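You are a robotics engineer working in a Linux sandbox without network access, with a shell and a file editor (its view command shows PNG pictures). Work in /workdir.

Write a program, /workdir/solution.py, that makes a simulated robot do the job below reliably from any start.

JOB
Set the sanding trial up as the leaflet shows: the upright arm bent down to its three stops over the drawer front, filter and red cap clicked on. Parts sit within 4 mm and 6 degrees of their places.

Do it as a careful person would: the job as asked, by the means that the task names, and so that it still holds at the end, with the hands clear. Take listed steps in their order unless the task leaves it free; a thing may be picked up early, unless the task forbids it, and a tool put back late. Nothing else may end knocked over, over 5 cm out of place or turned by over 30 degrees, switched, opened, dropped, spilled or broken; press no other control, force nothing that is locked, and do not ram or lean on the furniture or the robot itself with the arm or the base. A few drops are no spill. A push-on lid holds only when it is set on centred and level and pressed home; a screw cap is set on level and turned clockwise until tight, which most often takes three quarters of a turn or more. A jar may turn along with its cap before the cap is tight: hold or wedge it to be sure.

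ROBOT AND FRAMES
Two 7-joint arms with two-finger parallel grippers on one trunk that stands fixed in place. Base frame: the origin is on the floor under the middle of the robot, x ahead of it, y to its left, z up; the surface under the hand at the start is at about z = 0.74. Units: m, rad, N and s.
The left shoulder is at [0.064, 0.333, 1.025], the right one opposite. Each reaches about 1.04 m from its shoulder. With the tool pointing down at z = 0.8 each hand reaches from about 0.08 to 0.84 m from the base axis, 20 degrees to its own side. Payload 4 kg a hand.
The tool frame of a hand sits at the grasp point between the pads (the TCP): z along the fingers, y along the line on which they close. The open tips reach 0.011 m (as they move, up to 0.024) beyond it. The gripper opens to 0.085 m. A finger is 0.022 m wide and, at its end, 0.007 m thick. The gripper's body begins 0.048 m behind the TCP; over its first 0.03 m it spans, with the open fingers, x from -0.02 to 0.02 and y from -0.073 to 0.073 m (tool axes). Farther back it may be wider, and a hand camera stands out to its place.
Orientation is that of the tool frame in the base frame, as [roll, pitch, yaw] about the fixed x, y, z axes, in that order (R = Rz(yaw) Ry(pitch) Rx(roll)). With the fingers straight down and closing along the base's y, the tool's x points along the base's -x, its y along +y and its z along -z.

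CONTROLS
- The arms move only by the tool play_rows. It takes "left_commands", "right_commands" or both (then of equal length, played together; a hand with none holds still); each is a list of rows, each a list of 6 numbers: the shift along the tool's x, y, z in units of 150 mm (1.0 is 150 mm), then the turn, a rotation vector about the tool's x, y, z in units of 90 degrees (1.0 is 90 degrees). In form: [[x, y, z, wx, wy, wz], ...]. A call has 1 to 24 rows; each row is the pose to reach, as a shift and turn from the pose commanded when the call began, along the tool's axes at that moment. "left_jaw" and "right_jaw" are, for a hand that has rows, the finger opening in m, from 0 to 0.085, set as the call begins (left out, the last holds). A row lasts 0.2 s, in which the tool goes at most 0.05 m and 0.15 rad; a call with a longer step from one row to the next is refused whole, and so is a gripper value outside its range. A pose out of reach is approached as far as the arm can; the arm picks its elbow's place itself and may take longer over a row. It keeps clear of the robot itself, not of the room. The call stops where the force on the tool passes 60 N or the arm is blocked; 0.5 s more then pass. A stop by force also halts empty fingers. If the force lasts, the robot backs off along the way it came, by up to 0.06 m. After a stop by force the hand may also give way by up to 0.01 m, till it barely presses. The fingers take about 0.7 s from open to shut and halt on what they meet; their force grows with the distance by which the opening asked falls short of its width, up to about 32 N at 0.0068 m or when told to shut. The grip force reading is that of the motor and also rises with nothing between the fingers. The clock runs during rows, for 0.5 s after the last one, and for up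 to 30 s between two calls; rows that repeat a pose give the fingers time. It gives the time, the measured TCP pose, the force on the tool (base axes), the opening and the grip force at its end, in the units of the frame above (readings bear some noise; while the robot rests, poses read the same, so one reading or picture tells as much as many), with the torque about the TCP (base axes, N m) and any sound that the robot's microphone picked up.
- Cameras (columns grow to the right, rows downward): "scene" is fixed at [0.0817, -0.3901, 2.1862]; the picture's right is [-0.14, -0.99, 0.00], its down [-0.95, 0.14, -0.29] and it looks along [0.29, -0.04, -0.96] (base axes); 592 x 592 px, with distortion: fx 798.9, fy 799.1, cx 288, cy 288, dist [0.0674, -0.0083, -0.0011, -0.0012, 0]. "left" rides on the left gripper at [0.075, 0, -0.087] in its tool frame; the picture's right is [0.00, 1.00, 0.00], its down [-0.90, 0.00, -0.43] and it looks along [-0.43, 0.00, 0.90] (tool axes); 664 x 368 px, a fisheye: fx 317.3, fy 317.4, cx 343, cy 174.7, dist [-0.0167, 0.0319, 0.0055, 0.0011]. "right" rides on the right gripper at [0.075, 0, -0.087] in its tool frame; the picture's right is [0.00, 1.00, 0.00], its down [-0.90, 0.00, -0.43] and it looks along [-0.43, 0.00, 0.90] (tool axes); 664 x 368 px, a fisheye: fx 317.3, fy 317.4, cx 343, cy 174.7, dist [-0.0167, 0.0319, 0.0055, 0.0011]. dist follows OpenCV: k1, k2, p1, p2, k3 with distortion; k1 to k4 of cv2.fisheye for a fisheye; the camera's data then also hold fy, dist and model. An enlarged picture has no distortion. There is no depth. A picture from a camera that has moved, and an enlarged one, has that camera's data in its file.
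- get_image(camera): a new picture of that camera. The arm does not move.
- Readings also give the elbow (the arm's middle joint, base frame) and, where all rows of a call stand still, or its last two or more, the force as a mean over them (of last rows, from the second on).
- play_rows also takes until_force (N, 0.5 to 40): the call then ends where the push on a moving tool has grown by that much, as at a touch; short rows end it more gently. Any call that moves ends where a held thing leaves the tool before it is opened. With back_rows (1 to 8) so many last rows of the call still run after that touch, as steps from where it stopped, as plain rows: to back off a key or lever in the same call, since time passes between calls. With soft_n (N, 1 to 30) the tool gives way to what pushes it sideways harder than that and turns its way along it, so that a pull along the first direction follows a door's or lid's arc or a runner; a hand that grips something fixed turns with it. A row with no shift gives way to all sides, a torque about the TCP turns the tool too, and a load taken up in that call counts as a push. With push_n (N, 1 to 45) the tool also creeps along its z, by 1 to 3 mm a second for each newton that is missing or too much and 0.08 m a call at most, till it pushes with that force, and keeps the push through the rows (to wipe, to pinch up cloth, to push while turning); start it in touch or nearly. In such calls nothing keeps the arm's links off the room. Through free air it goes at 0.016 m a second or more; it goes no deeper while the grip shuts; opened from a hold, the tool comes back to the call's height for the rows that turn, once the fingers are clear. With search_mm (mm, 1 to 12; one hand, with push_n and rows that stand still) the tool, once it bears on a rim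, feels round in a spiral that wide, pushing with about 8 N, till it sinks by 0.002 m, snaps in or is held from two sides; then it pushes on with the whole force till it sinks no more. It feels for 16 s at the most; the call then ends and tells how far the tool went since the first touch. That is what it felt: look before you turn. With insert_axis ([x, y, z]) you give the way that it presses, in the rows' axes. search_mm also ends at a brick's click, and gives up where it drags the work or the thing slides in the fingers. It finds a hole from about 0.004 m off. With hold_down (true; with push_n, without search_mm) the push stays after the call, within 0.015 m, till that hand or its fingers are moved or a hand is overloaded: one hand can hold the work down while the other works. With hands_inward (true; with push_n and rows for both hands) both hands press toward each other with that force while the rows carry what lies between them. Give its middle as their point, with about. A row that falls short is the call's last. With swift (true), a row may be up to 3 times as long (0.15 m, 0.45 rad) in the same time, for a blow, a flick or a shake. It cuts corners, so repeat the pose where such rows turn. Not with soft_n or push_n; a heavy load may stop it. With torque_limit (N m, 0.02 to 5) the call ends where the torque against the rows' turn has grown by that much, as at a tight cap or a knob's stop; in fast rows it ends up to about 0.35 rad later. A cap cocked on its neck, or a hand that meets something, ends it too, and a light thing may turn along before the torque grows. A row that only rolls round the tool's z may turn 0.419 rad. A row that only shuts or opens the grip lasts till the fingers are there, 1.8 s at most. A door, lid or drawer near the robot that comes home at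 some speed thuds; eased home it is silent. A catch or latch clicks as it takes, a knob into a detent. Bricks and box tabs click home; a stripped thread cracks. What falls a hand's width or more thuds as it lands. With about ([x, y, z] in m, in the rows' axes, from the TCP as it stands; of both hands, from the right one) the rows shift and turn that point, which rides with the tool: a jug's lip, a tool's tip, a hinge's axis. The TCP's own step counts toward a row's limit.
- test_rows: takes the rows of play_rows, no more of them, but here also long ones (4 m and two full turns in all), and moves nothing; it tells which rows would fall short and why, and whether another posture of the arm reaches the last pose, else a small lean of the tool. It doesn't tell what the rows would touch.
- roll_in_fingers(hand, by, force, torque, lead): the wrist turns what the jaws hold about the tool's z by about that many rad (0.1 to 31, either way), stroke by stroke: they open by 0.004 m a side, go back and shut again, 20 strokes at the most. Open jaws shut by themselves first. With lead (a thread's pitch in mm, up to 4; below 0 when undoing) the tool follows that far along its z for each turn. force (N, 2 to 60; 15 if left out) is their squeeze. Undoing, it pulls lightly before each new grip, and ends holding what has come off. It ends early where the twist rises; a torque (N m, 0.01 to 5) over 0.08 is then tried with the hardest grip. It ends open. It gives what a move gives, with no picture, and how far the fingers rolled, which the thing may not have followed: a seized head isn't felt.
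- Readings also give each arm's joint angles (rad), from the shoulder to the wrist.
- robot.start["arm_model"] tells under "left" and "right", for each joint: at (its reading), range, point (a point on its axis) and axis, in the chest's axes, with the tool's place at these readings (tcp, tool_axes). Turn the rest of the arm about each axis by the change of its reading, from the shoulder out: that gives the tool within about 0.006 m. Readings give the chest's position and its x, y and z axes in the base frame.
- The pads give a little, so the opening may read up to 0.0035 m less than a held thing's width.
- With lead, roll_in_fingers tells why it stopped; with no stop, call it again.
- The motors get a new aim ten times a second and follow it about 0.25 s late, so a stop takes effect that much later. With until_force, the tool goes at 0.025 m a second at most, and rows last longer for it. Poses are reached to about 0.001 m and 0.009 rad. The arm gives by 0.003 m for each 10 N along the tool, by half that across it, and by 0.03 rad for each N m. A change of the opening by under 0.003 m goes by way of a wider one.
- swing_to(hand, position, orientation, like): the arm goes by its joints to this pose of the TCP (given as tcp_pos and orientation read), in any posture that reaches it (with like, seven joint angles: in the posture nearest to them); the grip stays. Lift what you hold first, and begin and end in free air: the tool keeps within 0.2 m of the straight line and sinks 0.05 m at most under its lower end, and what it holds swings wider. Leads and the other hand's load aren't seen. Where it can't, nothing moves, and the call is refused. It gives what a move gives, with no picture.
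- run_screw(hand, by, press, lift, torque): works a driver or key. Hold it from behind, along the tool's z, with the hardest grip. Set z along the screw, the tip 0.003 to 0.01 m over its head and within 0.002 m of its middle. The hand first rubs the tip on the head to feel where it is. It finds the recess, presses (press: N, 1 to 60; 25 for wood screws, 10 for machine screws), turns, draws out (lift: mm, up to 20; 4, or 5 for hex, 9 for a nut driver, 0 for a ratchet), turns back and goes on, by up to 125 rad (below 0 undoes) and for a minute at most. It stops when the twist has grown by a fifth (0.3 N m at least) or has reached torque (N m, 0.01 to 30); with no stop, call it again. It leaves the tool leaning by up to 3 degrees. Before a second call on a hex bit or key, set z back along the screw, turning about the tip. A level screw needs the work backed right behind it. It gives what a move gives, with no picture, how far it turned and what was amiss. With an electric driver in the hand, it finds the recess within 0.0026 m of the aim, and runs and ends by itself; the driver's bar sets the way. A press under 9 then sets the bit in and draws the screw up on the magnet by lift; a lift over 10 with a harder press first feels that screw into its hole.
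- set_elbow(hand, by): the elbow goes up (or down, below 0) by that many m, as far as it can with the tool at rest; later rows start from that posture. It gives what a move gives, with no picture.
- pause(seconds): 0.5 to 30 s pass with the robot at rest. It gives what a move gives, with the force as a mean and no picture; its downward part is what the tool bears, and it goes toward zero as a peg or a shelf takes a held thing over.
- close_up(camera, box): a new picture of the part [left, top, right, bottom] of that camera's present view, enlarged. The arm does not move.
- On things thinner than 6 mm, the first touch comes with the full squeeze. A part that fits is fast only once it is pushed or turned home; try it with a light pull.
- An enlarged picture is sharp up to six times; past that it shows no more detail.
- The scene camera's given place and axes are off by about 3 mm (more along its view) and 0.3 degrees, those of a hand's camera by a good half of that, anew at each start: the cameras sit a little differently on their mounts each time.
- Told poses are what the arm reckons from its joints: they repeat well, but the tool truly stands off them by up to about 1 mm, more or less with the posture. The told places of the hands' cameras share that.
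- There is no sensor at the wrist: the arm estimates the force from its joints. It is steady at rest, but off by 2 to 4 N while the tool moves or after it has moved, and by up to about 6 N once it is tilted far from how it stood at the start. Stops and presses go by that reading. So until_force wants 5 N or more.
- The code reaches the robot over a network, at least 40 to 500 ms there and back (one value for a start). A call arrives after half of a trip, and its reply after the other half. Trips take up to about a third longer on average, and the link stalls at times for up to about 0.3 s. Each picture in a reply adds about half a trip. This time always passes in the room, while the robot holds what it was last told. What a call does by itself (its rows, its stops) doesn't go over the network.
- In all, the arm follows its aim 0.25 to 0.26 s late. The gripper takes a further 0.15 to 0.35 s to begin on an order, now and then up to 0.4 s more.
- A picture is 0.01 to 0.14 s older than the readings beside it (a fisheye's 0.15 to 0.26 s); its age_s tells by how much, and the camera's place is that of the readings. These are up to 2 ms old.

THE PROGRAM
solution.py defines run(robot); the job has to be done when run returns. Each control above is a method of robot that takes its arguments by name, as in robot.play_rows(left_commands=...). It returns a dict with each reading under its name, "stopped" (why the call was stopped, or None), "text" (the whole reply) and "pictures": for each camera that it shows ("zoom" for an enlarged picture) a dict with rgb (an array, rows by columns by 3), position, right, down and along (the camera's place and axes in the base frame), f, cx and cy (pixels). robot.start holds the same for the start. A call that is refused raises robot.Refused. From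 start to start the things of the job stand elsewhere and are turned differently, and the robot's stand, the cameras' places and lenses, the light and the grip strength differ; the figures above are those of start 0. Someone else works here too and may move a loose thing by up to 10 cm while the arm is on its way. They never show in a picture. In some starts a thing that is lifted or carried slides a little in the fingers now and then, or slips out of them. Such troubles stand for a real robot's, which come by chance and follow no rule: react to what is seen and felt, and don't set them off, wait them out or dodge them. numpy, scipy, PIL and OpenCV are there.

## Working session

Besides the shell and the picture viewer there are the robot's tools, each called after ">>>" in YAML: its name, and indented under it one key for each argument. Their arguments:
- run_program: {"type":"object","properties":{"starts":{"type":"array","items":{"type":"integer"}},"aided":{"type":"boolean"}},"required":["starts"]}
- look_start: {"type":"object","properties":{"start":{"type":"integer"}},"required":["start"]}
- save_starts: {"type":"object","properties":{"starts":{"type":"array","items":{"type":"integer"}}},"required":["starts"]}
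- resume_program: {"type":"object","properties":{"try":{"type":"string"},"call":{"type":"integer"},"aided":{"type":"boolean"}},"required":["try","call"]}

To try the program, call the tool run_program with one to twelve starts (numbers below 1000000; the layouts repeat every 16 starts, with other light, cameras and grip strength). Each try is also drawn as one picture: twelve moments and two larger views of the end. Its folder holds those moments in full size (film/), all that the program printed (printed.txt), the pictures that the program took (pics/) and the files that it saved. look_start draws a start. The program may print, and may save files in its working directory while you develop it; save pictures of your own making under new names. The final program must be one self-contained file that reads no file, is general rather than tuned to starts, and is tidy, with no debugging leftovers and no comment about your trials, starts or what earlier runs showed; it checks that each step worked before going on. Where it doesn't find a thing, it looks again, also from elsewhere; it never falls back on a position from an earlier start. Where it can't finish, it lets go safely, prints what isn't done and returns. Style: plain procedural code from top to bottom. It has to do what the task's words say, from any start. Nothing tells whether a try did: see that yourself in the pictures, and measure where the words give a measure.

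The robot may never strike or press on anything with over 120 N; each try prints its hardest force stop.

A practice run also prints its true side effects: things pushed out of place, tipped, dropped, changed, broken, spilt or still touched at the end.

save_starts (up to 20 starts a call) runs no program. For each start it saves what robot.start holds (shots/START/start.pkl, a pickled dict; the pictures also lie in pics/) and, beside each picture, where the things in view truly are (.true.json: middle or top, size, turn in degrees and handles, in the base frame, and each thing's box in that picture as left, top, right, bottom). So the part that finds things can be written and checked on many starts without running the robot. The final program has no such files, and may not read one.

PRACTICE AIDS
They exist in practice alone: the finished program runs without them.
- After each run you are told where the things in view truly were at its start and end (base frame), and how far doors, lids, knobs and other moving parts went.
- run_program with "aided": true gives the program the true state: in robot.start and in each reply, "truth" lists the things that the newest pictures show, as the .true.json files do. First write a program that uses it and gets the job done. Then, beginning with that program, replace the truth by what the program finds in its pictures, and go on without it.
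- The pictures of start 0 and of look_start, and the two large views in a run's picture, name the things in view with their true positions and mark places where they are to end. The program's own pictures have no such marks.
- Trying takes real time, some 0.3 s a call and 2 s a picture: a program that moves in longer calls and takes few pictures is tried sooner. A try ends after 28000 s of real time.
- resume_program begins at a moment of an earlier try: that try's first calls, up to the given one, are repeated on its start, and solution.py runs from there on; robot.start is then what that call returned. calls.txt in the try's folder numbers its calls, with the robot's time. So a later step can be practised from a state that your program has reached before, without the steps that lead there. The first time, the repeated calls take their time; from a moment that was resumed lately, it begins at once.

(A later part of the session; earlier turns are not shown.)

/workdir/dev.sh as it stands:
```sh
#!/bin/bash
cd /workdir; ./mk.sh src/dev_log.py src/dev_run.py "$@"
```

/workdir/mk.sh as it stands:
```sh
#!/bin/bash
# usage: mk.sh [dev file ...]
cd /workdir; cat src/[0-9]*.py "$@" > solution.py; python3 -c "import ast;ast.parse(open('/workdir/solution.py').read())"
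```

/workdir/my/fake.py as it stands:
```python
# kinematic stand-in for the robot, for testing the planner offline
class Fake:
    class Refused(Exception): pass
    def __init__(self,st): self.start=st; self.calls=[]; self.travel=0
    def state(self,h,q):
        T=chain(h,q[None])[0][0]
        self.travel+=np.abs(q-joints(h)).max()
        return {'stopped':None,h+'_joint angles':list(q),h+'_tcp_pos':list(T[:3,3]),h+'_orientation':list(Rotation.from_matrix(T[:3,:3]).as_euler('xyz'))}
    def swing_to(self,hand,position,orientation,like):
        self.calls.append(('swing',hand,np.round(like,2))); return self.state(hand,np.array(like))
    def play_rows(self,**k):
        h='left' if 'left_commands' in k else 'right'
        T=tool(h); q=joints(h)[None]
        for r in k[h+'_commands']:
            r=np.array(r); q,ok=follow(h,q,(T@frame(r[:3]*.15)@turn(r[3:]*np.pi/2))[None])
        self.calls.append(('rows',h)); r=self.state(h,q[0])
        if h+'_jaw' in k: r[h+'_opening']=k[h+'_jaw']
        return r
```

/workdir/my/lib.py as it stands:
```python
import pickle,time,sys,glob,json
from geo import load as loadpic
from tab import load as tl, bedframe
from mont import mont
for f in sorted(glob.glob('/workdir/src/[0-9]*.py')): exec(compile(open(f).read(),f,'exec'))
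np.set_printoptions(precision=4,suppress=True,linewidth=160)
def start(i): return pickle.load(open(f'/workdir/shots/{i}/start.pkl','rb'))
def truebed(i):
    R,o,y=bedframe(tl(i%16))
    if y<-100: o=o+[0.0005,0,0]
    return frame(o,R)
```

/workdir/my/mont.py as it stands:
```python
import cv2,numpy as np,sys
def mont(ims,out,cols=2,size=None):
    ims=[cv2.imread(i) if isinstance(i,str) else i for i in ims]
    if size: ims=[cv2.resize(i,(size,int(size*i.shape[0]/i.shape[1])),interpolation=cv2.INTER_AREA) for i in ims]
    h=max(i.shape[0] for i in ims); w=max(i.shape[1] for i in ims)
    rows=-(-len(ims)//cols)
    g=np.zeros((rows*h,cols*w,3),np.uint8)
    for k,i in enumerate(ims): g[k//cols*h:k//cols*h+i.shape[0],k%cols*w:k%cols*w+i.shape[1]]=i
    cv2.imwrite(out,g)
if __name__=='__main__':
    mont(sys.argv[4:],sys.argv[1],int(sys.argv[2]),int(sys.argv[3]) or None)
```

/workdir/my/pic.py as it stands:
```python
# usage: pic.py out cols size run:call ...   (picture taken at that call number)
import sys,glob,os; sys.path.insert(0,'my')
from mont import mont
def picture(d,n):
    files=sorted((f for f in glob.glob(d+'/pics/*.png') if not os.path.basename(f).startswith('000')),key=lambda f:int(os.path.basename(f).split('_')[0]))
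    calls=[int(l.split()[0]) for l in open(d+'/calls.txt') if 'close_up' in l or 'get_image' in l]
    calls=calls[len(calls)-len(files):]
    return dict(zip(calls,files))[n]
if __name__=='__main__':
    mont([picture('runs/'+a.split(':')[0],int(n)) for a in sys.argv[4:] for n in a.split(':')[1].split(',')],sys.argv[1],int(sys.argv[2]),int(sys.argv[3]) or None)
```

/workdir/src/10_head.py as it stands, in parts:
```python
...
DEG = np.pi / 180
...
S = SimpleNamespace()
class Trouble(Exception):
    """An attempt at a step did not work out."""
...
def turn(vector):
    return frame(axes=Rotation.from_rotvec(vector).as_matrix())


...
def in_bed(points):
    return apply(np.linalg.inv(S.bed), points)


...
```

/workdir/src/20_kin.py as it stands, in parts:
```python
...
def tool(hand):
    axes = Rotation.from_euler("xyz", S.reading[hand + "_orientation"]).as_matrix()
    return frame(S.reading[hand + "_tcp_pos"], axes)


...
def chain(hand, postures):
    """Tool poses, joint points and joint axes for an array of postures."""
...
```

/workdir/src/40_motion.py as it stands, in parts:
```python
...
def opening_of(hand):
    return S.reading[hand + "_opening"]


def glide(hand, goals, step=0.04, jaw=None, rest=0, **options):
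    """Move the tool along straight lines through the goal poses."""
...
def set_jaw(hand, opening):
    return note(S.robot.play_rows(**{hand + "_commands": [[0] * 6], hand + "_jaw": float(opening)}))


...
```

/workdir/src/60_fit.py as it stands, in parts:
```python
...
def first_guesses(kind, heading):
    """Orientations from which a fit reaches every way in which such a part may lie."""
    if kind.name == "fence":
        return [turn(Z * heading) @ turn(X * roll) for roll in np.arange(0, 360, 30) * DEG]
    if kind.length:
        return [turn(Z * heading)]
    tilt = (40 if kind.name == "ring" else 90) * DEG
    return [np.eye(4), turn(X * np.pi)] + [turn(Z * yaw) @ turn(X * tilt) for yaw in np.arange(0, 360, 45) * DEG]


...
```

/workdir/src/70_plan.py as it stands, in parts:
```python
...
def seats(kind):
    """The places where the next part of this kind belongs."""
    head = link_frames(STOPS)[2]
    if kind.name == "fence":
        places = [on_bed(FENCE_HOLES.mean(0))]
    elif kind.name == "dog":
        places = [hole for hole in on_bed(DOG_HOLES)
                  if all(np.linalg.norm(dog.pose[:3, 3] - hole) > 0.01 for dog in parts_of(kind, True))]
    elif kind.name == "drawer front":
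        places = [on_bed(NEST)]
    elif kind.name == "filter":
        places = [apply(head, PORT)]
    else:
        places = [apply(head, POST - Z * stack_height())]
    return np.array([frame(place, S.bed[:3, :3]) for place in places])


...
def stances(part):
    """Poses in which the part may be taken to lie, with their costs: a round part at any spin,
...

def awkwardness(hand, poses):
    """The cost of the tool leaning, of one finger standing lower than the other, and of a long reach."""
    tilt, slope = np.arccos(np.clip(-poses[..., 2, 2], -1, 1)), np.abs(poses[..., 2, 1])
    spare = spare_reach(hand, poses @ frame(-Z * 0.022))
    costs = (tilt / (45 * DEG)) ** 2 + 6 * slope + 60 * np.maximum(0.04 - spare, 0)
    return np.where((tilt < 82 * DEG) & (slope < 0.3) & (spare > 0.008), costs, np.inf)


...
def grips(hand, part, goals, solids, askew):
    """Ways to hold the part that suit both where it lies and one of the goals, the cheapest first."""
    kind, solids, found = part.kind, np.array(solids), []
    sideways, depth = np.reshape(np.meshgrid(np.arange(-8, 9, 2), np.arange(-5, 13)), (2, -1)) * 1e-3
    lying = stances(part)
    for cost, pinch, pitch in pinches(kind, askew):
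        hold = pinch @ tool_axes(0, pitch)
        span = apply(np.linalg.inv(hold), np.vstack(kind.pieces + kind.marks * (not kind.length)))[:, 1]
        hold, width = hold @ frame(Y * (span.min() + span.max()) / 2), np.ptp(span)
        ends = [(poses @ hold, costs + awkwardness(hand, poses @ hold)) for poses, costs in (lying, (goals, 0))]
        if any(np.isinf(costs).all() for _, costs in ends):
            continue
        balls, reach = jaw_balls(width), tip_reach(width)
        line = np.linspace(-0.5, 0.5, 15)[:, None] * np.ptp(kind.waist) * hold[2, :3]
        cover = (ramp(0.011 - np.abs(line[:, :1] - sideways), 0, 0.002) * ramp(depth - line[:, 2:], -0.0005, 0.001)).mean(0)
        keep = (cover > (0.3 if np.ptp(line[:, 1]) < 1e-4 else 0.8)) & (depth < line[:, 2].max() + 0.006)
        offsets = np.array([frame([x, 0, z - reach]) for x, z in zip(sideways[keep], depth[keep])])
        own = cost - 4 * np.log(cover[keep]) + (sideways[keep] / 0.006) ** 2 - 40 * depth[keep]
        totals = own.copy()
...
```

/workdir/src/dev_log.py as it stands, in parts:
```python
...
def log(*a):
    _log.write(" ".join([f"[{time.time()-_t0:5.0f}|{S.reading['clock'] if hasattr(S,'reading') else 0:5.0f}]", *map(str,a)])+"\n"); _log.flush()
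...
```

```bash
cd /workdir && cat src/85_bend.py src/90_main.py src/dev_log.py src/dev_run.py; ls my; cat my/drys.sh my/sum.sh
```

```text
# ---------------------------------------------------------------- bending the model arm

def push_spot(joint):
    """Where to push each link toward its stop, and the surface's normal there, in the link's frame."""
    top = PORT - Z * (KINDS["filter"].height if parts_of(KINDS["filter"], True) else PORT_LENGTH)
    return (([0.021, 0.021, LINKS[0]], X), ([0.021, 0.065, LINKS[1]], X), (top, -Z))[joint]


def push_options(joint, angles):
    """Paths on which the shut finger tips lead the link through these angles."""
    spot, normal = push_spot(joint)
    bends = [np.where(np.arange(3) == joint, angle, S.bend) for angle in angles]
    links = np.array([link_frames(bend)[joint] for bend in bends])
    spots, normals = links[:, :3, :3] @ spot + links[:, :3, 3], links[:, :3, :3] @ normal
    slants = np.arctan2(normals @ S.bed[:3, 0], normals[:, 2])
    tips = squared((0.011, 0.007, 0))
    balls = np.vstack([hand_balls(0), [0, 0, -0.23, 0.064], [0, 0, -0.29, 0.08]])
    balls = balls[balls[:, 2] < -0.015]
    options = []
    for share in (1, 0.8, 0.6, 0.4):
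        for lean in np.array([0, -20, 20, -40, 40]) * DEG:
            for spin in SPINS[::3]:
                path = []
                for place, outward, slant in zip(spots, normals, slants):
                    axes = frame(axes=S.bed[:3, :3]) @ turn(Y * share * slant) @ turn(X * lean) @ spin @ tool_axes(0)
                    tip = place + outward * (apply(axes, tips) @ outward).max()
                    path.append(shifted(axes, tip) @ frame(-Z * tip_reach(0)))
                gap = min(hand_gaps(pose, balls, sum(link_solids(bend), [])).min() for pose, bend in zip(path, bends))
                askew = (1 + np.einsum("ni,ni->n", np.array(path)[:, :3, 2], normals)).max()
                if gap > 0.006:
                    path = [shifted(path[0], normals[0] * 0.045)] + path + [shifted(path[-3], normals[-3] * 0.045)]
                    options.append(SimpleNamespace(cost=share + 3 * askew + 100 * max(0.02 - gap, 0), path=path))
    return options


def bend_joint(joint):
    """Push one joint of the model arm to its stop; the joints below it are at theirs."""
    spot, normal = push_spot(joint)
    beyond = 0.014 / np.linalg.norm(np.array(spot)[::2])
    angles = np.append(np.linspace(min(S.bend[joint], STOPS[joint] - beyond), STOPS[joint] - beyond, 9),
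                       STOPS[joint] + beyond * np.array([0, 0.6, 1.5]))
    others = [part_solid(part) for part in S.parts if not (part.placed and part.kind.name == "filter")]
    choice = choose(push_options(joint, angles), hand_balls(0), fixed_solids() + others, S.hands,
                    at_first=sum(link_solids(S.bend), []))
    if choice is None:
        raise Trouble("no hand can push the model arm")
    hand, path = choice.hand, choice.path
    travel(hand, choice.posture)
    set_jaw(hand, 0)
    felt = (glide(hand, path[1:-4], 0.005, until_force=15)["stopped"]
            or glide(hand, path[-4:-1], 0.002, until_force=7)["stopped"])
    reached = angles[np.argmin([np.linalg.norm(tool(hand)[:3, 3] - pose[:3, 3]) for pose in path[1:-1]])]
    at_stop = felt and reached >= STOPS[joint]
    S.bend[joint] = STOPS[joint] if at_stop else min(reached, STOPS[joint] - beyond)
    glide(hand, shifted(tool(hand), link_frames(S.bend)[joint][:3, :3] @ normal * 0.045), 0.02)
    if not at_stop:
        raise Trouble("a joint of the model arm was not felt at its stop")


def bend_arm():
    """Bring all three joints to their stops. If they were there before, press the head home again."""
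    for joint in range(3):
        if S.bend[joint] < STOPS[joint] or joint == 2:
            bend_joint(joint)


# ---------------------------------------------------------------- the job

def get_ready():
    """Find the bed, learn how the cameras sit, and take stock of the loose parts."""
    if S.bed is None:
        find_bed()
    shoulders = {hand: np.linalg.norm((S.arms[hand].points[0] - on_bed(NEST))[:2]) for hand in HANDS}
    order = sorted(HANDS, key=shoulders.get, reverse=True)
    for hand in order:
        park(hand)
    S.hands = [hand for hand in order if shoulders[hand] < 0.8 and calibrate(hand)]
    if not S.hands:
        raise Trouble("the holes of the bed cannot be made out")
    views = look_over(SURVEY_SPOTS)
    find_neighbours(views)
    take_stock(views)


def carry_one(kind):
    """Take one loose part of this kind a step toward its place; those that lie awry come first."""
    if missing(kind):
        search_for(kind)
    for part in sorted(parts_of(kind, False), key=lambda part: part.pose[2, 2]):
        carry = plan_way(part)
        if carry is not None:
            pick_up(part, carry)
            if carry.final:
                seat(carry.hand)
            else:
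                set_down(carry.hand, carry.goals)
            return
    lose(part, "cannot be gripped where it lies")


def unplaced(names):
    """The names of those kinds of which a part is not in its place."""
    return [name for name in names if len(parts_of(KINDS[name], True)) < KINDS[name].count]


def fit_parts(names):
    """Put the parts of these kinds in their places, in this order."""
    for _ in range(24):
        if not unplaced(names):
            return
        carry_one(KINDS[unplaced(names)[0]])
    raise Stuck("a part does not come nearer to its place")


def look_result_over(names):
    check_places([part for part in S.parts if part.kind.name in names])
    if unplaced(names):
        raise Trouble(f"a {unplaced(names)[0]} has left its place")


def fit_bed():
    """Fence, dogs and drawer front."""
    fit_parts(ON_BED)
    look_result_over(ON_BED)


def fit_head():
    """The model arm to its stops, then filter, rings and cap. These may have nudged the head, so it
    is pressed to its stop once more."""
    bend_arm()
    fit_parts(ON_HEAD)
    bend_joint(2)
    look_result_over(("filter", "cap"))


def free_hands():
    """Get the hands into free air, and put down what they hold: as it lay, else as it hangs."""
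    for hand in HANDS:
        leave(hand)
        part = S.held[hand]
        if part is None:
            continue
        check_grip(hand)
        try:
            set_down(hand, stage_goals(part, [frame(axes=S.bed[:3, :3].T @ part.pose[:3, :3])]))
        except Trouble:
            if S.held[hand] is None:
                raise
            leave(hand)
            set_down(hand, frame(Z * 0.012) @ stage_goals(part, [tool_axes(0) @ frame(axes=part.in_hand[:3, :3])]))


def persist(step, tries):
    """Repeat a step until it goes through; returns whether it did."""
    for _ in range(tries):
        try:
            free_hands()
            step()
            return True
        except (Trouble, S.robot.Refused) as trouble:
            print("Setback:", trouble)
            if isinstance(trouble, Stuck):
                break
    return False


def stand_clear():
    if S.busy is not None:
        park(S.busy)


def run(robot):
    wake_up(robot)
    done = persist(get_ready, 3) and persist(fit_bed, 14) and persist(fit_head, 12)
    persist(stand_clear, 3)
    if done:
        print("The sanding trial is set up.")
    else:
        left = unplaced(ON_BED) + ["bending the arm"] * int((S.bend < STOPS).any()) + unplaced(ON_HEAD)
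        print("Not done:", ", ".join(left) or "the last check")
import time, pickle, traceback
_log = open("log.txt", "w")
_t0 = time.time()
np.set_printoptions(precision=4, suppress=True, linewidth=200)
def log(*a):
    _log.write(" ".join([f"[{time.time()-_t0:5.0f}|{S.reading['clock'] if hasattr(S,'reading') else 0:5.0f}]", *map(str,a)])+"\n"); _log.flush()
TRUTH = {}
LIMIT = 1700
class Spy:
    def __init__(self, robot):
        self.robot, self.start, self.Refused, self.n = robot, robot.start, robot.Refused, 0
        self.keep(robot.start)
    def keep(self, r):
        for t in r.get("truth") or []:
            TRUTH[(t["name"], tuple(t["centre"]))] = t
    def __getattr__(self, name):
        def call(**k):
            t = time.time()
            self.n += 1
            if hasattr(S,'reading') and S.reading['clock']>LIMIT: raise RuntimeError('time limit')
            try:
                r = getattr(self.robot, name)(**k)
            except self.Refused as e:
                self.n -= 1; log(f"#{self.n}", name, "REFUSED", e, k if name=='swing_to' else ''); raise
            self.keep(r)
            if r.get("truth") is not None: self.truth = r["truth"]
            h = k.get("hand") or k.get("camera") or ("left" if "left_commands" in k else "right")
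            extra = ""
            if name == "swing_to":
                extra = f"{np.round(k['position'],3)} q {np.round(k['like'],2)} dq {np.abs(np.array(r[h+'_joint angles'])-k['like']).max():.2f}"
            if name == "play_rows":
                extra = f"n{len(k[h+'_commands'])} { {a:b for a,b in k.items() if 'commands' not in a and a!='insert_axis'} } at {in_bed(np.array(r[h+'_tcp_pos'])) if getattr(S,'bed',None) is not None else ''} F {r[h+'_force']} open {r[h+'_opening']} grip {r[h+'_finger_force']}"
            std = ("left_", "right_", "clock", "chest", "truth", "pictures", "text", "stopped", "arm_model", "left joints", "right joints", "taken")
            odd = {a: b for a, b in r.items() if not a.startswith(std) and 'times;' not in a}
            log(f"#{self.n}", name, h, extra, (r.get("stopped") or "")[:70], odd or "", f"{time.time()-t:.1f}s")
            return r
        return call
def dump(name):
    d={k:v for k,v in vars(S).items() if k not in('robot','sightings','reading','lenses')}
    d['parts']=[(p.kind.name,p.pose,p.placed) for p in S.parts]; d['held']=dict.fromkeys(HANDS); d['truth']=TRUTH
    d['lenses']={k:SimpleNamespace(**{**vars(v),'rgb':np.broadcast_to(np.uint8(0),v.rgb.shape[:2]+(1,)),'maps':{}}) for k,v in S.lenses.items()}
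    pickle.dump(d,open(name,'wb'))
def mm(v): return (np.asarray(v)*1e3).round(1)
def wrap(name,before=None,after=None):
    f=globals()[name]
    def g(*a,**k):
        if before: before(*a,**k)
        r=f(*a,**k)
        if after: after(r,*a,**k)
        return r
    globals()[name]=g
GL=[]
NAMES={'dog':'bench dog','fence':'back fence','drawer front':'primed drawer front','ring':'ring weight','cap':'keeper cap','filter':'dust filter'}
def truth_of(kind,pose):
    c=apply(pose,Z*(0 if kind.name in('dog','fence') else kind.height/2))
    ts=[t for t in vars(S.robot).get('truth',[]) if t['name']==NAMES[kind.name]]
    if not ts: return None
    t=min(ts,key=lambda t:np.linalg.norm(t['centre']-c)); return t['centre']-c,t['tilt']-np.degrees(np.arccos(np.clip(pose[2,2],-1,1)))
_sup=support; SUP=[]
def support(*a): SUP.append(_sup(*a)); return SUP[-1]
def _gl(r,hand,kind,pose,*a):
    T=tool(hand); c=Z*kind.height/2; p=pose if r is None else r; t=truth_of(kind,p)
    log('  GLANCE' if S.held[hand] is None else '  HOLD',kind.name,'NONE' if r is None else '','tool',mm((apply(p,c)-apply(pose,c))@T[:3,:3]),'rot',np.degrees(pose[:3,:3]@turn_between(pose,p)@T[:3,:3]).round(1),'sup far %.2f near %.2f'%tuple(SUP[-3:-1]),
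        *(['err',mm(t[0]@T[:3,:3]),'tilt %.0f'%t[1]] if t else []))
    GL.append((S.robot.n,hand,kind.name,pose,p,T,S.reading[hand+'_opening'])); pickle.dump(GL,open('glances.pkl','wb'))
wrap('glance',after=_gl)
wrap('best_fit',after=lambda r,views,kind,place,*a:log('FIT',kind.name,len(views),in_bed(place),'->',in_bed(apply(r[0],Z*kind.height/2)),(r[0][:3,2]@S.bed[:3,:3]).round(2),'score %.2f lead %.2f'%r[1:]))
_tl=lambda p:np.degrees(np.arccos(np.clip(-p[2,2],-1,1)))
wrap('pick_up',before=lambda part,c:log('PICK',part.kind.name,in_bed(middle(part)),c.hand,'final' if c.final else 'stage','%.0f>%.0f'%(_tl(c.pick.path[2]),_tl(c.put.path[2])),'tip',mm(apply(np.linalg.inv(c.grip.in_hand),Z*tip_reach(c.grip.width))),'w',mm(c.grip.width)))
wrap('feel_to',after=lambda r,*a,**k:log('  FEEL short',mm(r)))
wrap('bring',after=lambda r,*a:log('  BRING to',in_bed(r[0][:3,3]),'q',joints(a[0]).round(2)))
wrap('insert',after=lambda r,h,k,home:log('  INSERT',k.name,r,'off',mm((tool(h)[:3,3]-home[:3,3])@S.bed[:3,:3]),'clicked',S.clicked))
wrap('seen_in_place',after=lambda r,h,p:log('  SEEN',p.kind.name,r))
wrap('check_places',before=lambda p:(log('CHECK',[x.kind.name for x in p])))
wrap('search_for',before=lambda k:(log('SEARCH',k.name)))
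wrap('find_route',after=lambda r,h,*a:S.held[h] is not None and r is not None and log('  ROUTE',len(r),'top %.2f'%chain(h,r)[0][:,2,3].max(),'front %.2f'%in_bed(chain(h,r)[0][:,:3,3])[:,1].min()))
wrap('bend_joint',before=lambda j:(log('BEND',j),dump(f'ck_{S.robot.n}.pkl')))
wrap('carry_one',before=lambda k:(log('CARRY',k.name),dump(f'ck_{S.robot.n}.pkl')))
wrap('get_ready',after=lambda r:(log('READY',S.hands,{k.name:missing(k) for k in KINDS.values() if missing(k)}),dump('state.pkl')))
def print(*a): log('PRINT',*a)
_run=run
def run(robot):
    try: _run(Spy(robot))
    except Exception: log(traceback.format_exc())
    log('END')
a.png
b.png
cmp.py
data.py
dry.py
drys.sh
fake.py
geo.py
grid0.png
grid1.png
grid2.png
grid3.png
hold.py
l1.png
l2.png
l3.png
lib.py
mont.py
pic.py
sum.sh
t1.py
t10.py
t11.py
t12.py
t13.py
t14.py
t15.py
t16.py
t17.py
t18.py
t19.py
t2.py
t20.py
t21.py
t22.py
t23.py
t3.py
t4.py
t5.py
t6.py
t7.py
t8.py
t9.py
tab.py
w.py
#!/bin/bash
# dry runs, summary of carries
cd /workdir; export OMP_NUM_THREADS=1 OPENBLAS_NUM_THREADS=1
printf "%s\n" "$@" | xargs -P2 -I{} timeout 280 python3 my/dry.py {}
for i in "$@"; do echo -n "$i: "; grep "PICK\|PRINT\|Error\|END$" /tmp/d$i/log.txt | sed -E 's/\[ *([0-9]+)\|[^]]*\] PICK (.{3})[a-z ]*\[[^]]*\] (.)[a-z]* (.)[a-z]* ([0-9>]*) .*/\2:\3\4\5/; s/\[ *([0-9]+)\|[^]]*\] END/\1s/; s/\[[^]]*\] PRINT//' | head -24 | tr '\n' ' '; echo; done
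#!/bin/bash
# short summary of a run's logs: sum.sh 013
cd /workdir
for d in runs/$1_*; do echo "== $d $(tail -1 $d/log.txt)"; grep "INSERT\|PRINT\|SEEN.*False\|SEARCH\|REFUSED\|Error\|READY" $d/log.txt | sed -E 's/^\[ *[0-9]+\| *([0-9]+)\] +/\1 /' | grep -v "${2:-zzzz}" | cut -c1-140; done
```

```bash
cd /workdir && for d in runs/013_* runs/014_*; do grep -B4 "slipped" $d/log.txt | grep -v "ROUTE\|HOLD" | sed -E 's/^\[ *[0-9]+\| *([0-9]+)\] +/\1 /' | cut -c1-230 | sed "s|^|$(basename $d) |"; done; ls runs/014_*4* | head -30; cat my/w.py | head -60
```

```text
013_start3 656 #311 swing_to right [ 0.514 -0.015  1.051] q [ 0.67  0.62  0.14  0.98 -0.07  1.56 -2.06] dq 0.03 stopped (right hand): the held thing left the tool; the commanded pose {'heard': 'thud'} 3.3s
013_start3 659 PRINT Setback: a swing fell short (stopped (right hand): the held thing left the tool; the commanded pose is now the measured one)
013_start3 659 #312 swing_to right [ 0.52  -0.095  0.864] q [ 0.47  0.67  0.    1.52 -0.    0.95 -2.04] dq 0.03   2.1s
013_start3 662 PRINT Setback: the ring slipped out of the fingers
014_start14 433 #170 play_rows right n4 {'until_force': 7} at [-0.1092 -0.0825  0.8001] F [-1.8, -2.8, 3.1] open 0.0156 grip 17.9 stopped in row 4 (right hand): the force on the tool changed by as muc  2.8s
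014_start14 435 FEEL short 9.5
014_start14 435 #171 play_rows right n10 {'push_n': 13} at [-0.1096 -0.0825  0.7998] F [-3.9, -2.1, 13.0] open 0.0156 grip 17.6   5.1s
014_start14 437 #172 play_rows right n10 {'push_n': 9, 'search_mm': 4} at [-0.1056 -0.0832  0.7911] F [0.1, -2.3, 1.4] open 0.008 grip 0.1 stopped in row 10 (right hand): the held thing left the tool; the comm {'the right tool went since the 
014_start14 445 PRINT Setback: the dog slipped out of the fingers
014_start2 591 #254 play_rows left n5 {} at [-0.2151  0.0002  0.8661] F [0.1, -0.5, -1.3] open 0.058 grip 21.3   3.0s
014_start2 593 #255 swing_to left [0.55  0.065 0.867] q [ 0.49  0.74 -0.    1.35 -0.    1.05  1.08] dq 1.03 stopped (left hand): the held thing left the tool; the commanded pose  {'heard': 'thud'} 2.3s
014_start2 595 PRINT Setback: a swing fell short (stopped (left hand): the held thing left the tool; the commanded pose is now the measured one)
014_start2 595 PRINT Setback: the drawer front slipped out of the fingers
014_start2 --
014_start2 750 #323 play_rows right n5 {} at [0.1862 0.0972 0.8888] F [-0.1, -1.4, -0.5] open 0.0304 grip 25.2   3.5s
014_start2 752 #324 swing_to right [ 0.617 -0.156  1.076] q [ 0.43  0.71  0.35  0.75 -0.22  1.71 -2.02] dq 0.01 stopped (right hand): the held thing left the tool; the commanded pose {'heard': 'thud'} 4.8s
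014_start2 756 PRINT Setback: a swing fell short (stopped (right hand): the held thing left the tool; the commanded pose is now the measured one)
014_start2 756 PRINT Setback: the filter slipped out of the fingers
014_start4 651 #249 play_rows left n5 {} at [-0.2254  0.0292  0.8668] F [0.3, 0.5, -2.8] open 0.0581 grip 25.1   3.8s
014_start4 654 #250 swing_to left [0.495 0.185 0.877] q [ 0.17  0.56 -0.22  1.7   0.15  0.91  0.37] dq 0.03 stopped (left hand): the held thing left the tool; the commanded pose   3.7s
014_start4 656 PRINT Setback: a swing fell short (stopped (left hand): the held thing left the tool; the commanded pose is now the measured one)
014_start4 656 PRINT Setback: the drawer front slipped out of the fingers
014_start4 --
014_start4 878 #339 play_rows left n1 {'left_jaw': 0.049} at [-0.1677 -0.0036  0.7961] F [-1.0, -0.2, 11.5] open 0.0521 grip 13.2   4.1s
014_start4 881 #340 close_up left    3.4s
014_start4 881 #341 play_rows left n5 {} at [-0.1687 -0.0024  0.8098] F [0.2, -1.0, 1.3] open 0.0481 grip 0.0 stopped in row 3 (left hand): the held thing left the tool; the comman  3.8s
014_start4 883 PRINT Setback: the drawer front slipped out of the fingers
runs/014_start14:
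calls.txt
ck_104.pkl
ck_132.pkl
ck_155.pkl
ck_173.pkl
ck_201.pkl
ck_228.pkl
ck_251.pkl
ck_272.pkl
ck_298.pkl
ck_306.pkl
ck_313.pkl
ck_320.pkl
ck_343.pkl
ck_366.pkl
ck_388.pkl
ck_409.pkl
ck_79.pkl
film
film.png
glances.pkl
log.txt
pics
printed.txt
solution.py
state.pkl

runs/014_start4:
calls.txt
import sys; sys.path.insert(0,'my')
exec(open('my/lib.py').read()); exec(open('my/data.py').read()); exec(open('my/fake.py').read())
def world(i):
    wake_up(Fake(start(i))); find_bed(); S.bed=truebed(i); T=tl(i)
    for h in HANDS: S.reading.update(S.robot.state(h,S.parked[h]))
    S.hands=[h for h in HANDS if np.linalg.norm((S.arms[h].points[0]-on_bed(NEST))[:2])<0.8]
    lf=[t for t in T if t['name']=='leaflet']
    if lf: S.leaflets=[frame([*lf[0]['centre'][:2],TABLE_Z])@turn(Z*lf[0]['yaw']*DEG)@frame(-Y*.096)]
    rl=[t for t in T if t['name']=='door rail']
    S.rail=S.bed@frame([0.322,0.185,TABLE_Z+0.009])
    if rl: S.rail=frame(min(rl,key=lambda t:np.linalg.norm(t['centre']-S.rail[:3,3]))['centre'],S.bed[:3,:3])
    S.parts=truth_parts(i)
def measured(i):
    world(i); f=glob.glob(f'runs/*_start{i}/state.pkl')
    if f:
        D=pickle.load(open(sorted(f)[0],'rb')); S.bed,S.leaflets,S.rail=D['bed'],D['leaflets'],D['rail']
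        S.parts=[SimpleNamespace(kind=KINDS[n],pose=p,placed=False,in_hand=None) for n,p,_ in D['parts']]
tl_=lambda p:np.degrees(np.arccos(np.clip(-p[2,2],-1,1)))
from pic import picture
def restore(run,ck='state.pkl'):
    i=int(run.split('start')[1]); wake_up(Fake(start(i) if os.path.exists(f'shots/{i}') else start(i%16)))
    D=pickle.load(open(f'runs/{run}/{ck}','rb'))
    for k,v in D.items():
        if k not in('parts','truth'): setattr(S,k,v)
    S.parts=[SimpleNamespace(kind=KINDS[n],pose=p,placed=pl,in_hand=None) for n,p,pl in D['parts']]
    for h in HANDS: S.reading.update(S.robot.state(h,S.parked[h]))
    return D
def runview(run,n,hand):
    return as_view(loadpic(picture('runs/'+run,n)),hand)
def draw(v,sets):
    im=v.rgb[...,::-1].copy()
    for P in sets:
        for q in project(v,P): cv2.circle(im,tuple((np.clip(q,-1e3,1e4)*16).astype(int)),24,(0,255,0),-1,cv2.LINE_AA,4)
    return im
```

```bash
cd /workdir && cat my/pic.py; grep -n "FIT drawer" -B6 runs/014_start4/log.txt | sed -E 's/\[ *[0-9]+\| *([0-9]+)\] +/\1 /' | grep "close_up\|FIT" | cut -c1-150
```

```text
# usage: pic.py out cols size run:call ...   (picture taken at that call number)
import sys,glob,os; sys.path.insert(0,'my')
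from mont import mont
def picture(d,n):
    files=sorted((f for f in glob.glob(d+'/pics/*.png') if not os.path.basename(f).startswith('000')),key=lambda f:int(os.path.basename(f).split('_')[0]))
    calls=[int(l.split()[0]) for l in open(d+'/calls.txt') if 'close_up' in l or 'get_image' in l]
    calls=calls[len(calls)-len(files):]
    return dict(zip(calls,files))[n]
if __name__=='__main__':
    mont([picture('runs/'+a.split(':')[0],int(n)) for a in sys.argv[4:] for n in a.split(':')[1].split(',')],sys.argv[1],int(sys.argv[2]),int(sys.argv[3]) or None)
98-271 FIT dog 2 [ 0.0785 -0.1534  0.7578] -> [ 0.079  -0.1525  0.7606] [0. 0. 1.] score 1.02 lead 0.52
100-280 #92 close_up right    3.9s
103-295 #95 close_up right    2.6s
104:295 FIT drawer front 2 [-0.225   0.0285  0.7679] -> [-0.2246  0.0287  0.7613] [ 0.01 -0.01  1.  ] score 0.95 lead 0.95
345-674 #257 close_up left    1.9s
347-679 #259 close_up left    1.9s
348:679 FIT drawer front 2 [-0.1618 -0.008   0.7795] -> [-0.1623 -0.0066  0.7755] [-0.53  0.03  0.85] score 0.90 lead 0.90
357-703 #265 close_up left    1.8s
359-707 #267 close_up left    1.8s
360:707 FIT drawer front 2 [-0.1621 -0.0081  0.7837] -> [-0.1594 -0.0073  0.7678] [-0.25  0.01  0.97] score 0.57 lead 0.57
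363-713 #270 close_up left    1.8s
364:713 FIT drawer front 3 [-0.1621 -0.0081  0.7837] -> [-0.1596 -0.0075  0.7677] [-0.25  0.01  0.97] score 0.61 lead 0.61
388-757 #288 close_up left    2.4s
390-762 #290 close_up left    2.4s
391:762 FIT drawer front 2 [-0.1626 -0.0069  0.7828] -> [-0.1597 -0.0071  0.7724] [-0.24  0.01  0.97] score 0.53 lead 0.53
393-766 #292 close_up left    3.5s
394:766 FIT drawer front 3 [-0.1626 -0.0069  0.7828] -> [-0.1635 -0.0067  0.7749] [-0.52  0.03  0.86] score 0.83 lead 0.83
403-781 #298 close_up left    3.2s
405-786 #300 close_up left    2.7s
406:786 FIT drawer front 2 [-0.1609 -0.0077  0.7809] -> [-0.1609 -0.0075  0.7673] [-0.22  0.01  0.98] score 0.75 lead 0.75
430-829 #318 close_up left    2.3s
432-833 #320 close_up left    2.5s
433:833 FIT drawer front 2 [-0.1638 -0.0068  0.7822] -> [-0.1608 -0.0074  0.7721] [-0.21  0.01  0.98] score 0.52 lead 0.52
435-837 #322 close_up left    2.2s
436:837 FIT drawer front 3 [-0.1638 -0.0068  0.7822] -> [-0.1646 -0.0068  0.7745] [-0.5   0.03  0.87] score 0.85 lead 0.35
445-853 #328 close_up left    2.8s
447-858 #330 close_up left    3.0s
448:858 FIT drawer front 2 [-0.1621 -0.008   0.7812] -> [-0.1612 -0.0078  0.7684] [-0.21  0.01  0.98] score 0.79 lead 0.79
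474-906 #349 close_up left    2.0s
476-910 #351 close_up left    1.8s
477:910 FIT drawer front 2 [-0.1664 -0.0017  0.7711] -> [-0.1637 -0.0084  0.7701] [-0.09 -0.01  1.  ] score 0.61 lead 0.61
479-915 #353 close_up left    2.2s
480:915 FIT drawer front 3 [-0.1664 -0.0017  0.7711] -> [-0.1638 -0.0078  0.7698] [-0.08 -0.02  1.  ] score 0.53 lead 0.53
506-984 #379 close_up left    1.6s
507:984 FIT drawer front 2 [-0.165   0.0003  0.775 ] -> [-0.1675 -0.0061  0.7727] [-0.36 -0.    0.93] score 0.83 lead 0.83
516-994 #385 close_up left    2.0s
518-999 #387 close_up left    1.6s
519:999 FIT drawer front 2 [-0.167  -0.0107  0.7767] -> [-0.1676 -0.0063  0.7727] [-0.36  0.    0.93] score 0.88 lead 0.88
528-1022 #393 close_up left    1.9s
530-1027 #395 close_up left    2.0s
531:1027 FIT drawer front 2 [-0.1664 -0.0017  0.7718] -> [-0.1637 -0.0084  0.7708] [-0.09 -0.02  1.  ] score 0.62 lead 0.62
533-1031 #397 close_up left    2.0s
534:1031 FIT drawer front 3 [-0.1664 -0.0017  0.7718] -> [-0.1638 -0.0071  0.7705] [-0.09 -0.02  1.  ] score 0.53 lead 0.53
553-1080 #416 close_up left    1.6s
555-1085 #418 close_up left    1.6s
556:1085 FIT drawer front 2 [-0.1595 -0.0023  0.7715] -> [-0.168  -0.0064  0.7732] [-0.36  0.    0.93] score 0.97 lead 0.97
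565-1095 #424 close_up left    1.7s
567-1099 #426 close_up left    1.7s
568:1099 FIT drawer front 2 [-0.1667 -0.0111  0.7773] -> [-0.1678 -0.0063  0.7729] [-0.36  0.    0.93] score 0.88 lead 0.88
577-1122 #432 close_up left    1.8s
579-1127 #434 close_up left    1.7s
580:1127 FIT drawer front 2 [-0.166  -0.0019  0.7717] -> [-0.1639 -0.0088  0.7694] [-0.08 -0.02  1.  ] score 0.62 lead 0.62
582-1132 #436 close_up left    1.8s
583:1132 FIT drawer front 3 [-0.166  -0.0019  0.7717] -> [-0.1635 -0.0074  0.77  ] [-0.08 -0.02  1.  ] score 0.52 lead 0.52
603-1176 #456 close_up left    1.7s
605-1181 #458 close_up left    2.8s
606:1181 FIT drawer front 2 [-0.1663 -0.0066  0.7933] -> [-0.1675 -0.0064  0.7726] [-0.36  0.    0.93] score 0.89 lead 0.89
```

```bash
cd /workdir && python3 my/pic.py my/a.png 3 440 014_start4:92,95,257,259,265,267
```

```text
(no output)
```

View /workdir/my/a.png

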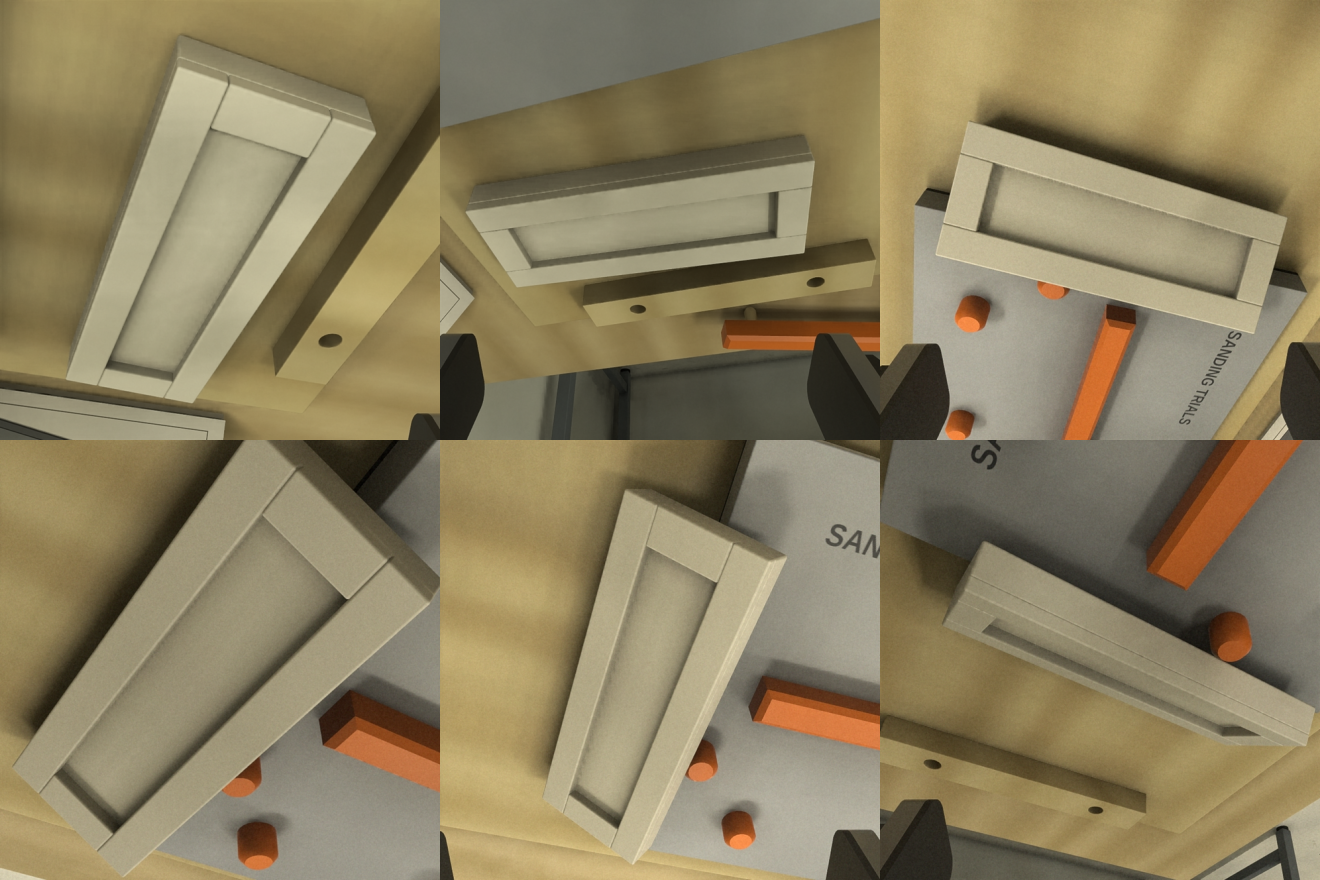

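```bash
cd /workdir && python3 - <<'E'
import re
def sub(f,a,b):
    s=open(f).read(); assert s.count(a)==1,(f,a,s.count(a)); open(f,'w').write(s.replace(a,b))
sub('src/70_plan.py','def awkwardness(hand, poses):','def awkwardness(hand, poses, steepest=0.7):')
sub('src/70_plan.py','(slope < 0.3)','(slope < steepest)')
sub('src/70_plan.py','''    lying = stances(part)
''','''    lying = stances(part)
    steepest = 0.7 if askew or kind.name == "drawer front" else 0.3
''')
sub('src/70_plan.py','''        ends = [(poses @ hold, costs + awkwardness(hand, poses @ hold)) for poses, costs in (lying, (goals, 0))]
''','''        ends = [(poses @ hold, costs + awkwardness(hand, poses @ hold, steepest))
                for poses, costs in (lying, (goals, 0))]
''')
sub('src/60_fit.py','''    if kind.name == "fence":
        return [turn(Z * heading) @ turn(X * roll) for roll in np.arange(0, 360, 30) * DEG]
    if kind.length:
        return [turn(Z * heading)]
''','''    if kind.length:
        rolls = range(0, 360, 30) if kind.name == "fence" else (0, -20, 20, -40, 40)
        return [turn(Z * heading) @ turn(X * roll * DEG) for roll in rolls]
''')
E
cat > src/dev_drop.py <<'E'
LIMIT = 3200
DR = SimpleNamespace(rng=None, inside=False, n={}, P=0.6)
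_sw = swing
def swing(hand, start, goal):
    part = S.held[hand]
    if part is None or DR.inside: return _sw(hand, start, goal)
    if DR.rng is None: DR.rng = np.random.default_rng(int(S.reading['clock']*1000))
    DR.inside = True
    try:
        if getattr(part,'doomed',None) is None: part.doomed = DR.rng.random() < DR.P*(0.5 if part.kind.name=='dog' else 1) and DR.n.get(part.kind.name,0) < 1
        if not (part.doomed and DR.rng.random() < 0.75): return _sw(hand, start, goal)
        DR.n[part.kind.name] = 1
        mid = start + DR.rng.uniform(0.1, 0.9)*(goal-start)
        _sw(hand, start, mid)
        way = mid + np.linspace(0,1,4)[1:,None]*(goal-mid)*min(1,0.25/np.abs(goal-mid).max())
        log('DROP', part.kind.name, in_bed(tool(hand)[:3,3]))
        glide(hand, chain(hand, way)[0], 0.04, jaw=opening_of(hand)+0.012, rest=3)
        set_jaw(hand, max(S.pinched-0.008,0))
        raise Trouble('test drop')
    finally:
        DR.inside = False
E
cat my/dry.py; sed -n 1,80p my/fake.py | cut -c1-170; my/drys.sh 0 3 9 14
```

```text
# offline dry run of the whole job with a kinematic robot and stubbed perception
exec(open('my/w.py').read())
import os
I=int(sys.argv[1]); measured(I); base=dict(vars(S)); st=start(I); fake=S.robot; os.makedirs(f'/tmp/d{I}',exist_ok=True); os.chdir(f'/tmp/d{I}')
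def get_ready():
    for k in ('bed','leaflets','rail','parts','hands','last_seen'): setattr(S,k,base[k])
    for h in HANDS: park(h)
def glance(hand,kind,pose,*prior): SUP.extend([1,1,1]); return pose
def view_stub(): pass
def measure(kind,place,orientations,skip=()): return skip[0].pose
_pr=Fake.play_rows
def play_rows(self,**k):
    h='left' if 'left_commands' in k else 'right'
    stop=k.get('until_force')==7 and opening_of(h)==0
    if stop: k[h+'_commands']=k[h+'_commands'][:max(1,len(k[h+'_commands'])*2//3)]
    r=_pr(self,**k); r['text']=''; r['stopped']='felt' if stop else None
    if h+'_jaw' in k and 0<k[h+'_jaw']<opening_of(h) and abs(opening_of(h)-k[h+'_jaw']-PLAY-.009)<1e-6: r[h+'_opening']=k[h+'_jaw']+.007
    return {**{a:b for a,b in S.reading.items() if a.startswith(h)},**r}
Fake.play_rows=play_rows
for f in ('dev_log','dev_run'): exec(compile(open(f'/workdir/src/{f}.py').read(),f,'exec'))
run(Fake(st))
# kinematic stand-in for the robot, for testing the planner offline
class Fake:
    class Refused(Exception): pass
    def __init__(self,st): self.start=st; self.calls=[]; self.travel=0
    def state(self,h,q):
        T=chain(h,q[None])[0][0]
        self.travel+=np.abs(q-joints(h)).max()
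        return {'stopped':None,h+'_joint angles':list(q),h+'_tcp_pos':list(T[:3,3]),h+'_orientation':list(Rotation.from_matrix(T[:3,:3]).as_euler('xyz'))}
    def swing_to(self,hand,position,orientation,like):
        self.calls.append(('swing',hand,np.round(like,2))); return self.state(hand,np.array(like))
    def play_rows(self,**k):
        h='left' if 'left_commands' in k else 'right'
        T=tool(h); q=joints(h)[None]
        for r in k[h+'_commands']:
            r=np.array(r); q,ok=follow(h,q,(T@frame(r[:3]*.15)@turn(r[3:]*np.pi/2))[None])
        self.calls.append(('rows',h)); r=self.state(h,q[0])
        if h+'_jaw' in k: r[h+'_opening']=k[h+'_jaw']
        return r
0: fen:rf17>0 dog:rf0>0 dog:rf0>0 dog:rf15>15 dog:rf15>15 dra:rf0>0 fil:rf0>0 rin:rf26>15 rin:rf0>0 cap:rs15>75 cap:rs15>15 cap:rf15>75  The sanding trial is set up. 81s 
3: fen:lf0>0 dog:rf0>0 dog:rf15>15 dog:rf15>15 dog:rf15>15 dra:lf0>0 fil:rf0>0 rin:rf0>0 rin:rf0>0 cap:rf0>0  The sanding trial is set up. 61s 
9: fen:lf11>0 dog:ls0>0 dog:lf15>75 dog:lf15>15 dog:lf0>0 dog:lf15>15 dra:lf0>0 fil:lf0>0 rin:lf0>0 rin:lf0>0 cap:lf0>0  The sanding trial is set up. 44s 
14: fen:rs19>75 fen:rf60>30 dog:rs20>15 dog:rf15>75 dog:rf0>0 dog:rf15>15 dog:rf15>15 dra:rf0>0 fil:rf0>0 rin:rf0>0 rin:rf0>0 cap:rf0>0  The sanding trial is set up. 91s 
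```

```bash
cd /workdir && ./dev.sh src/dev_drop.py
```

```text
(no output)
```

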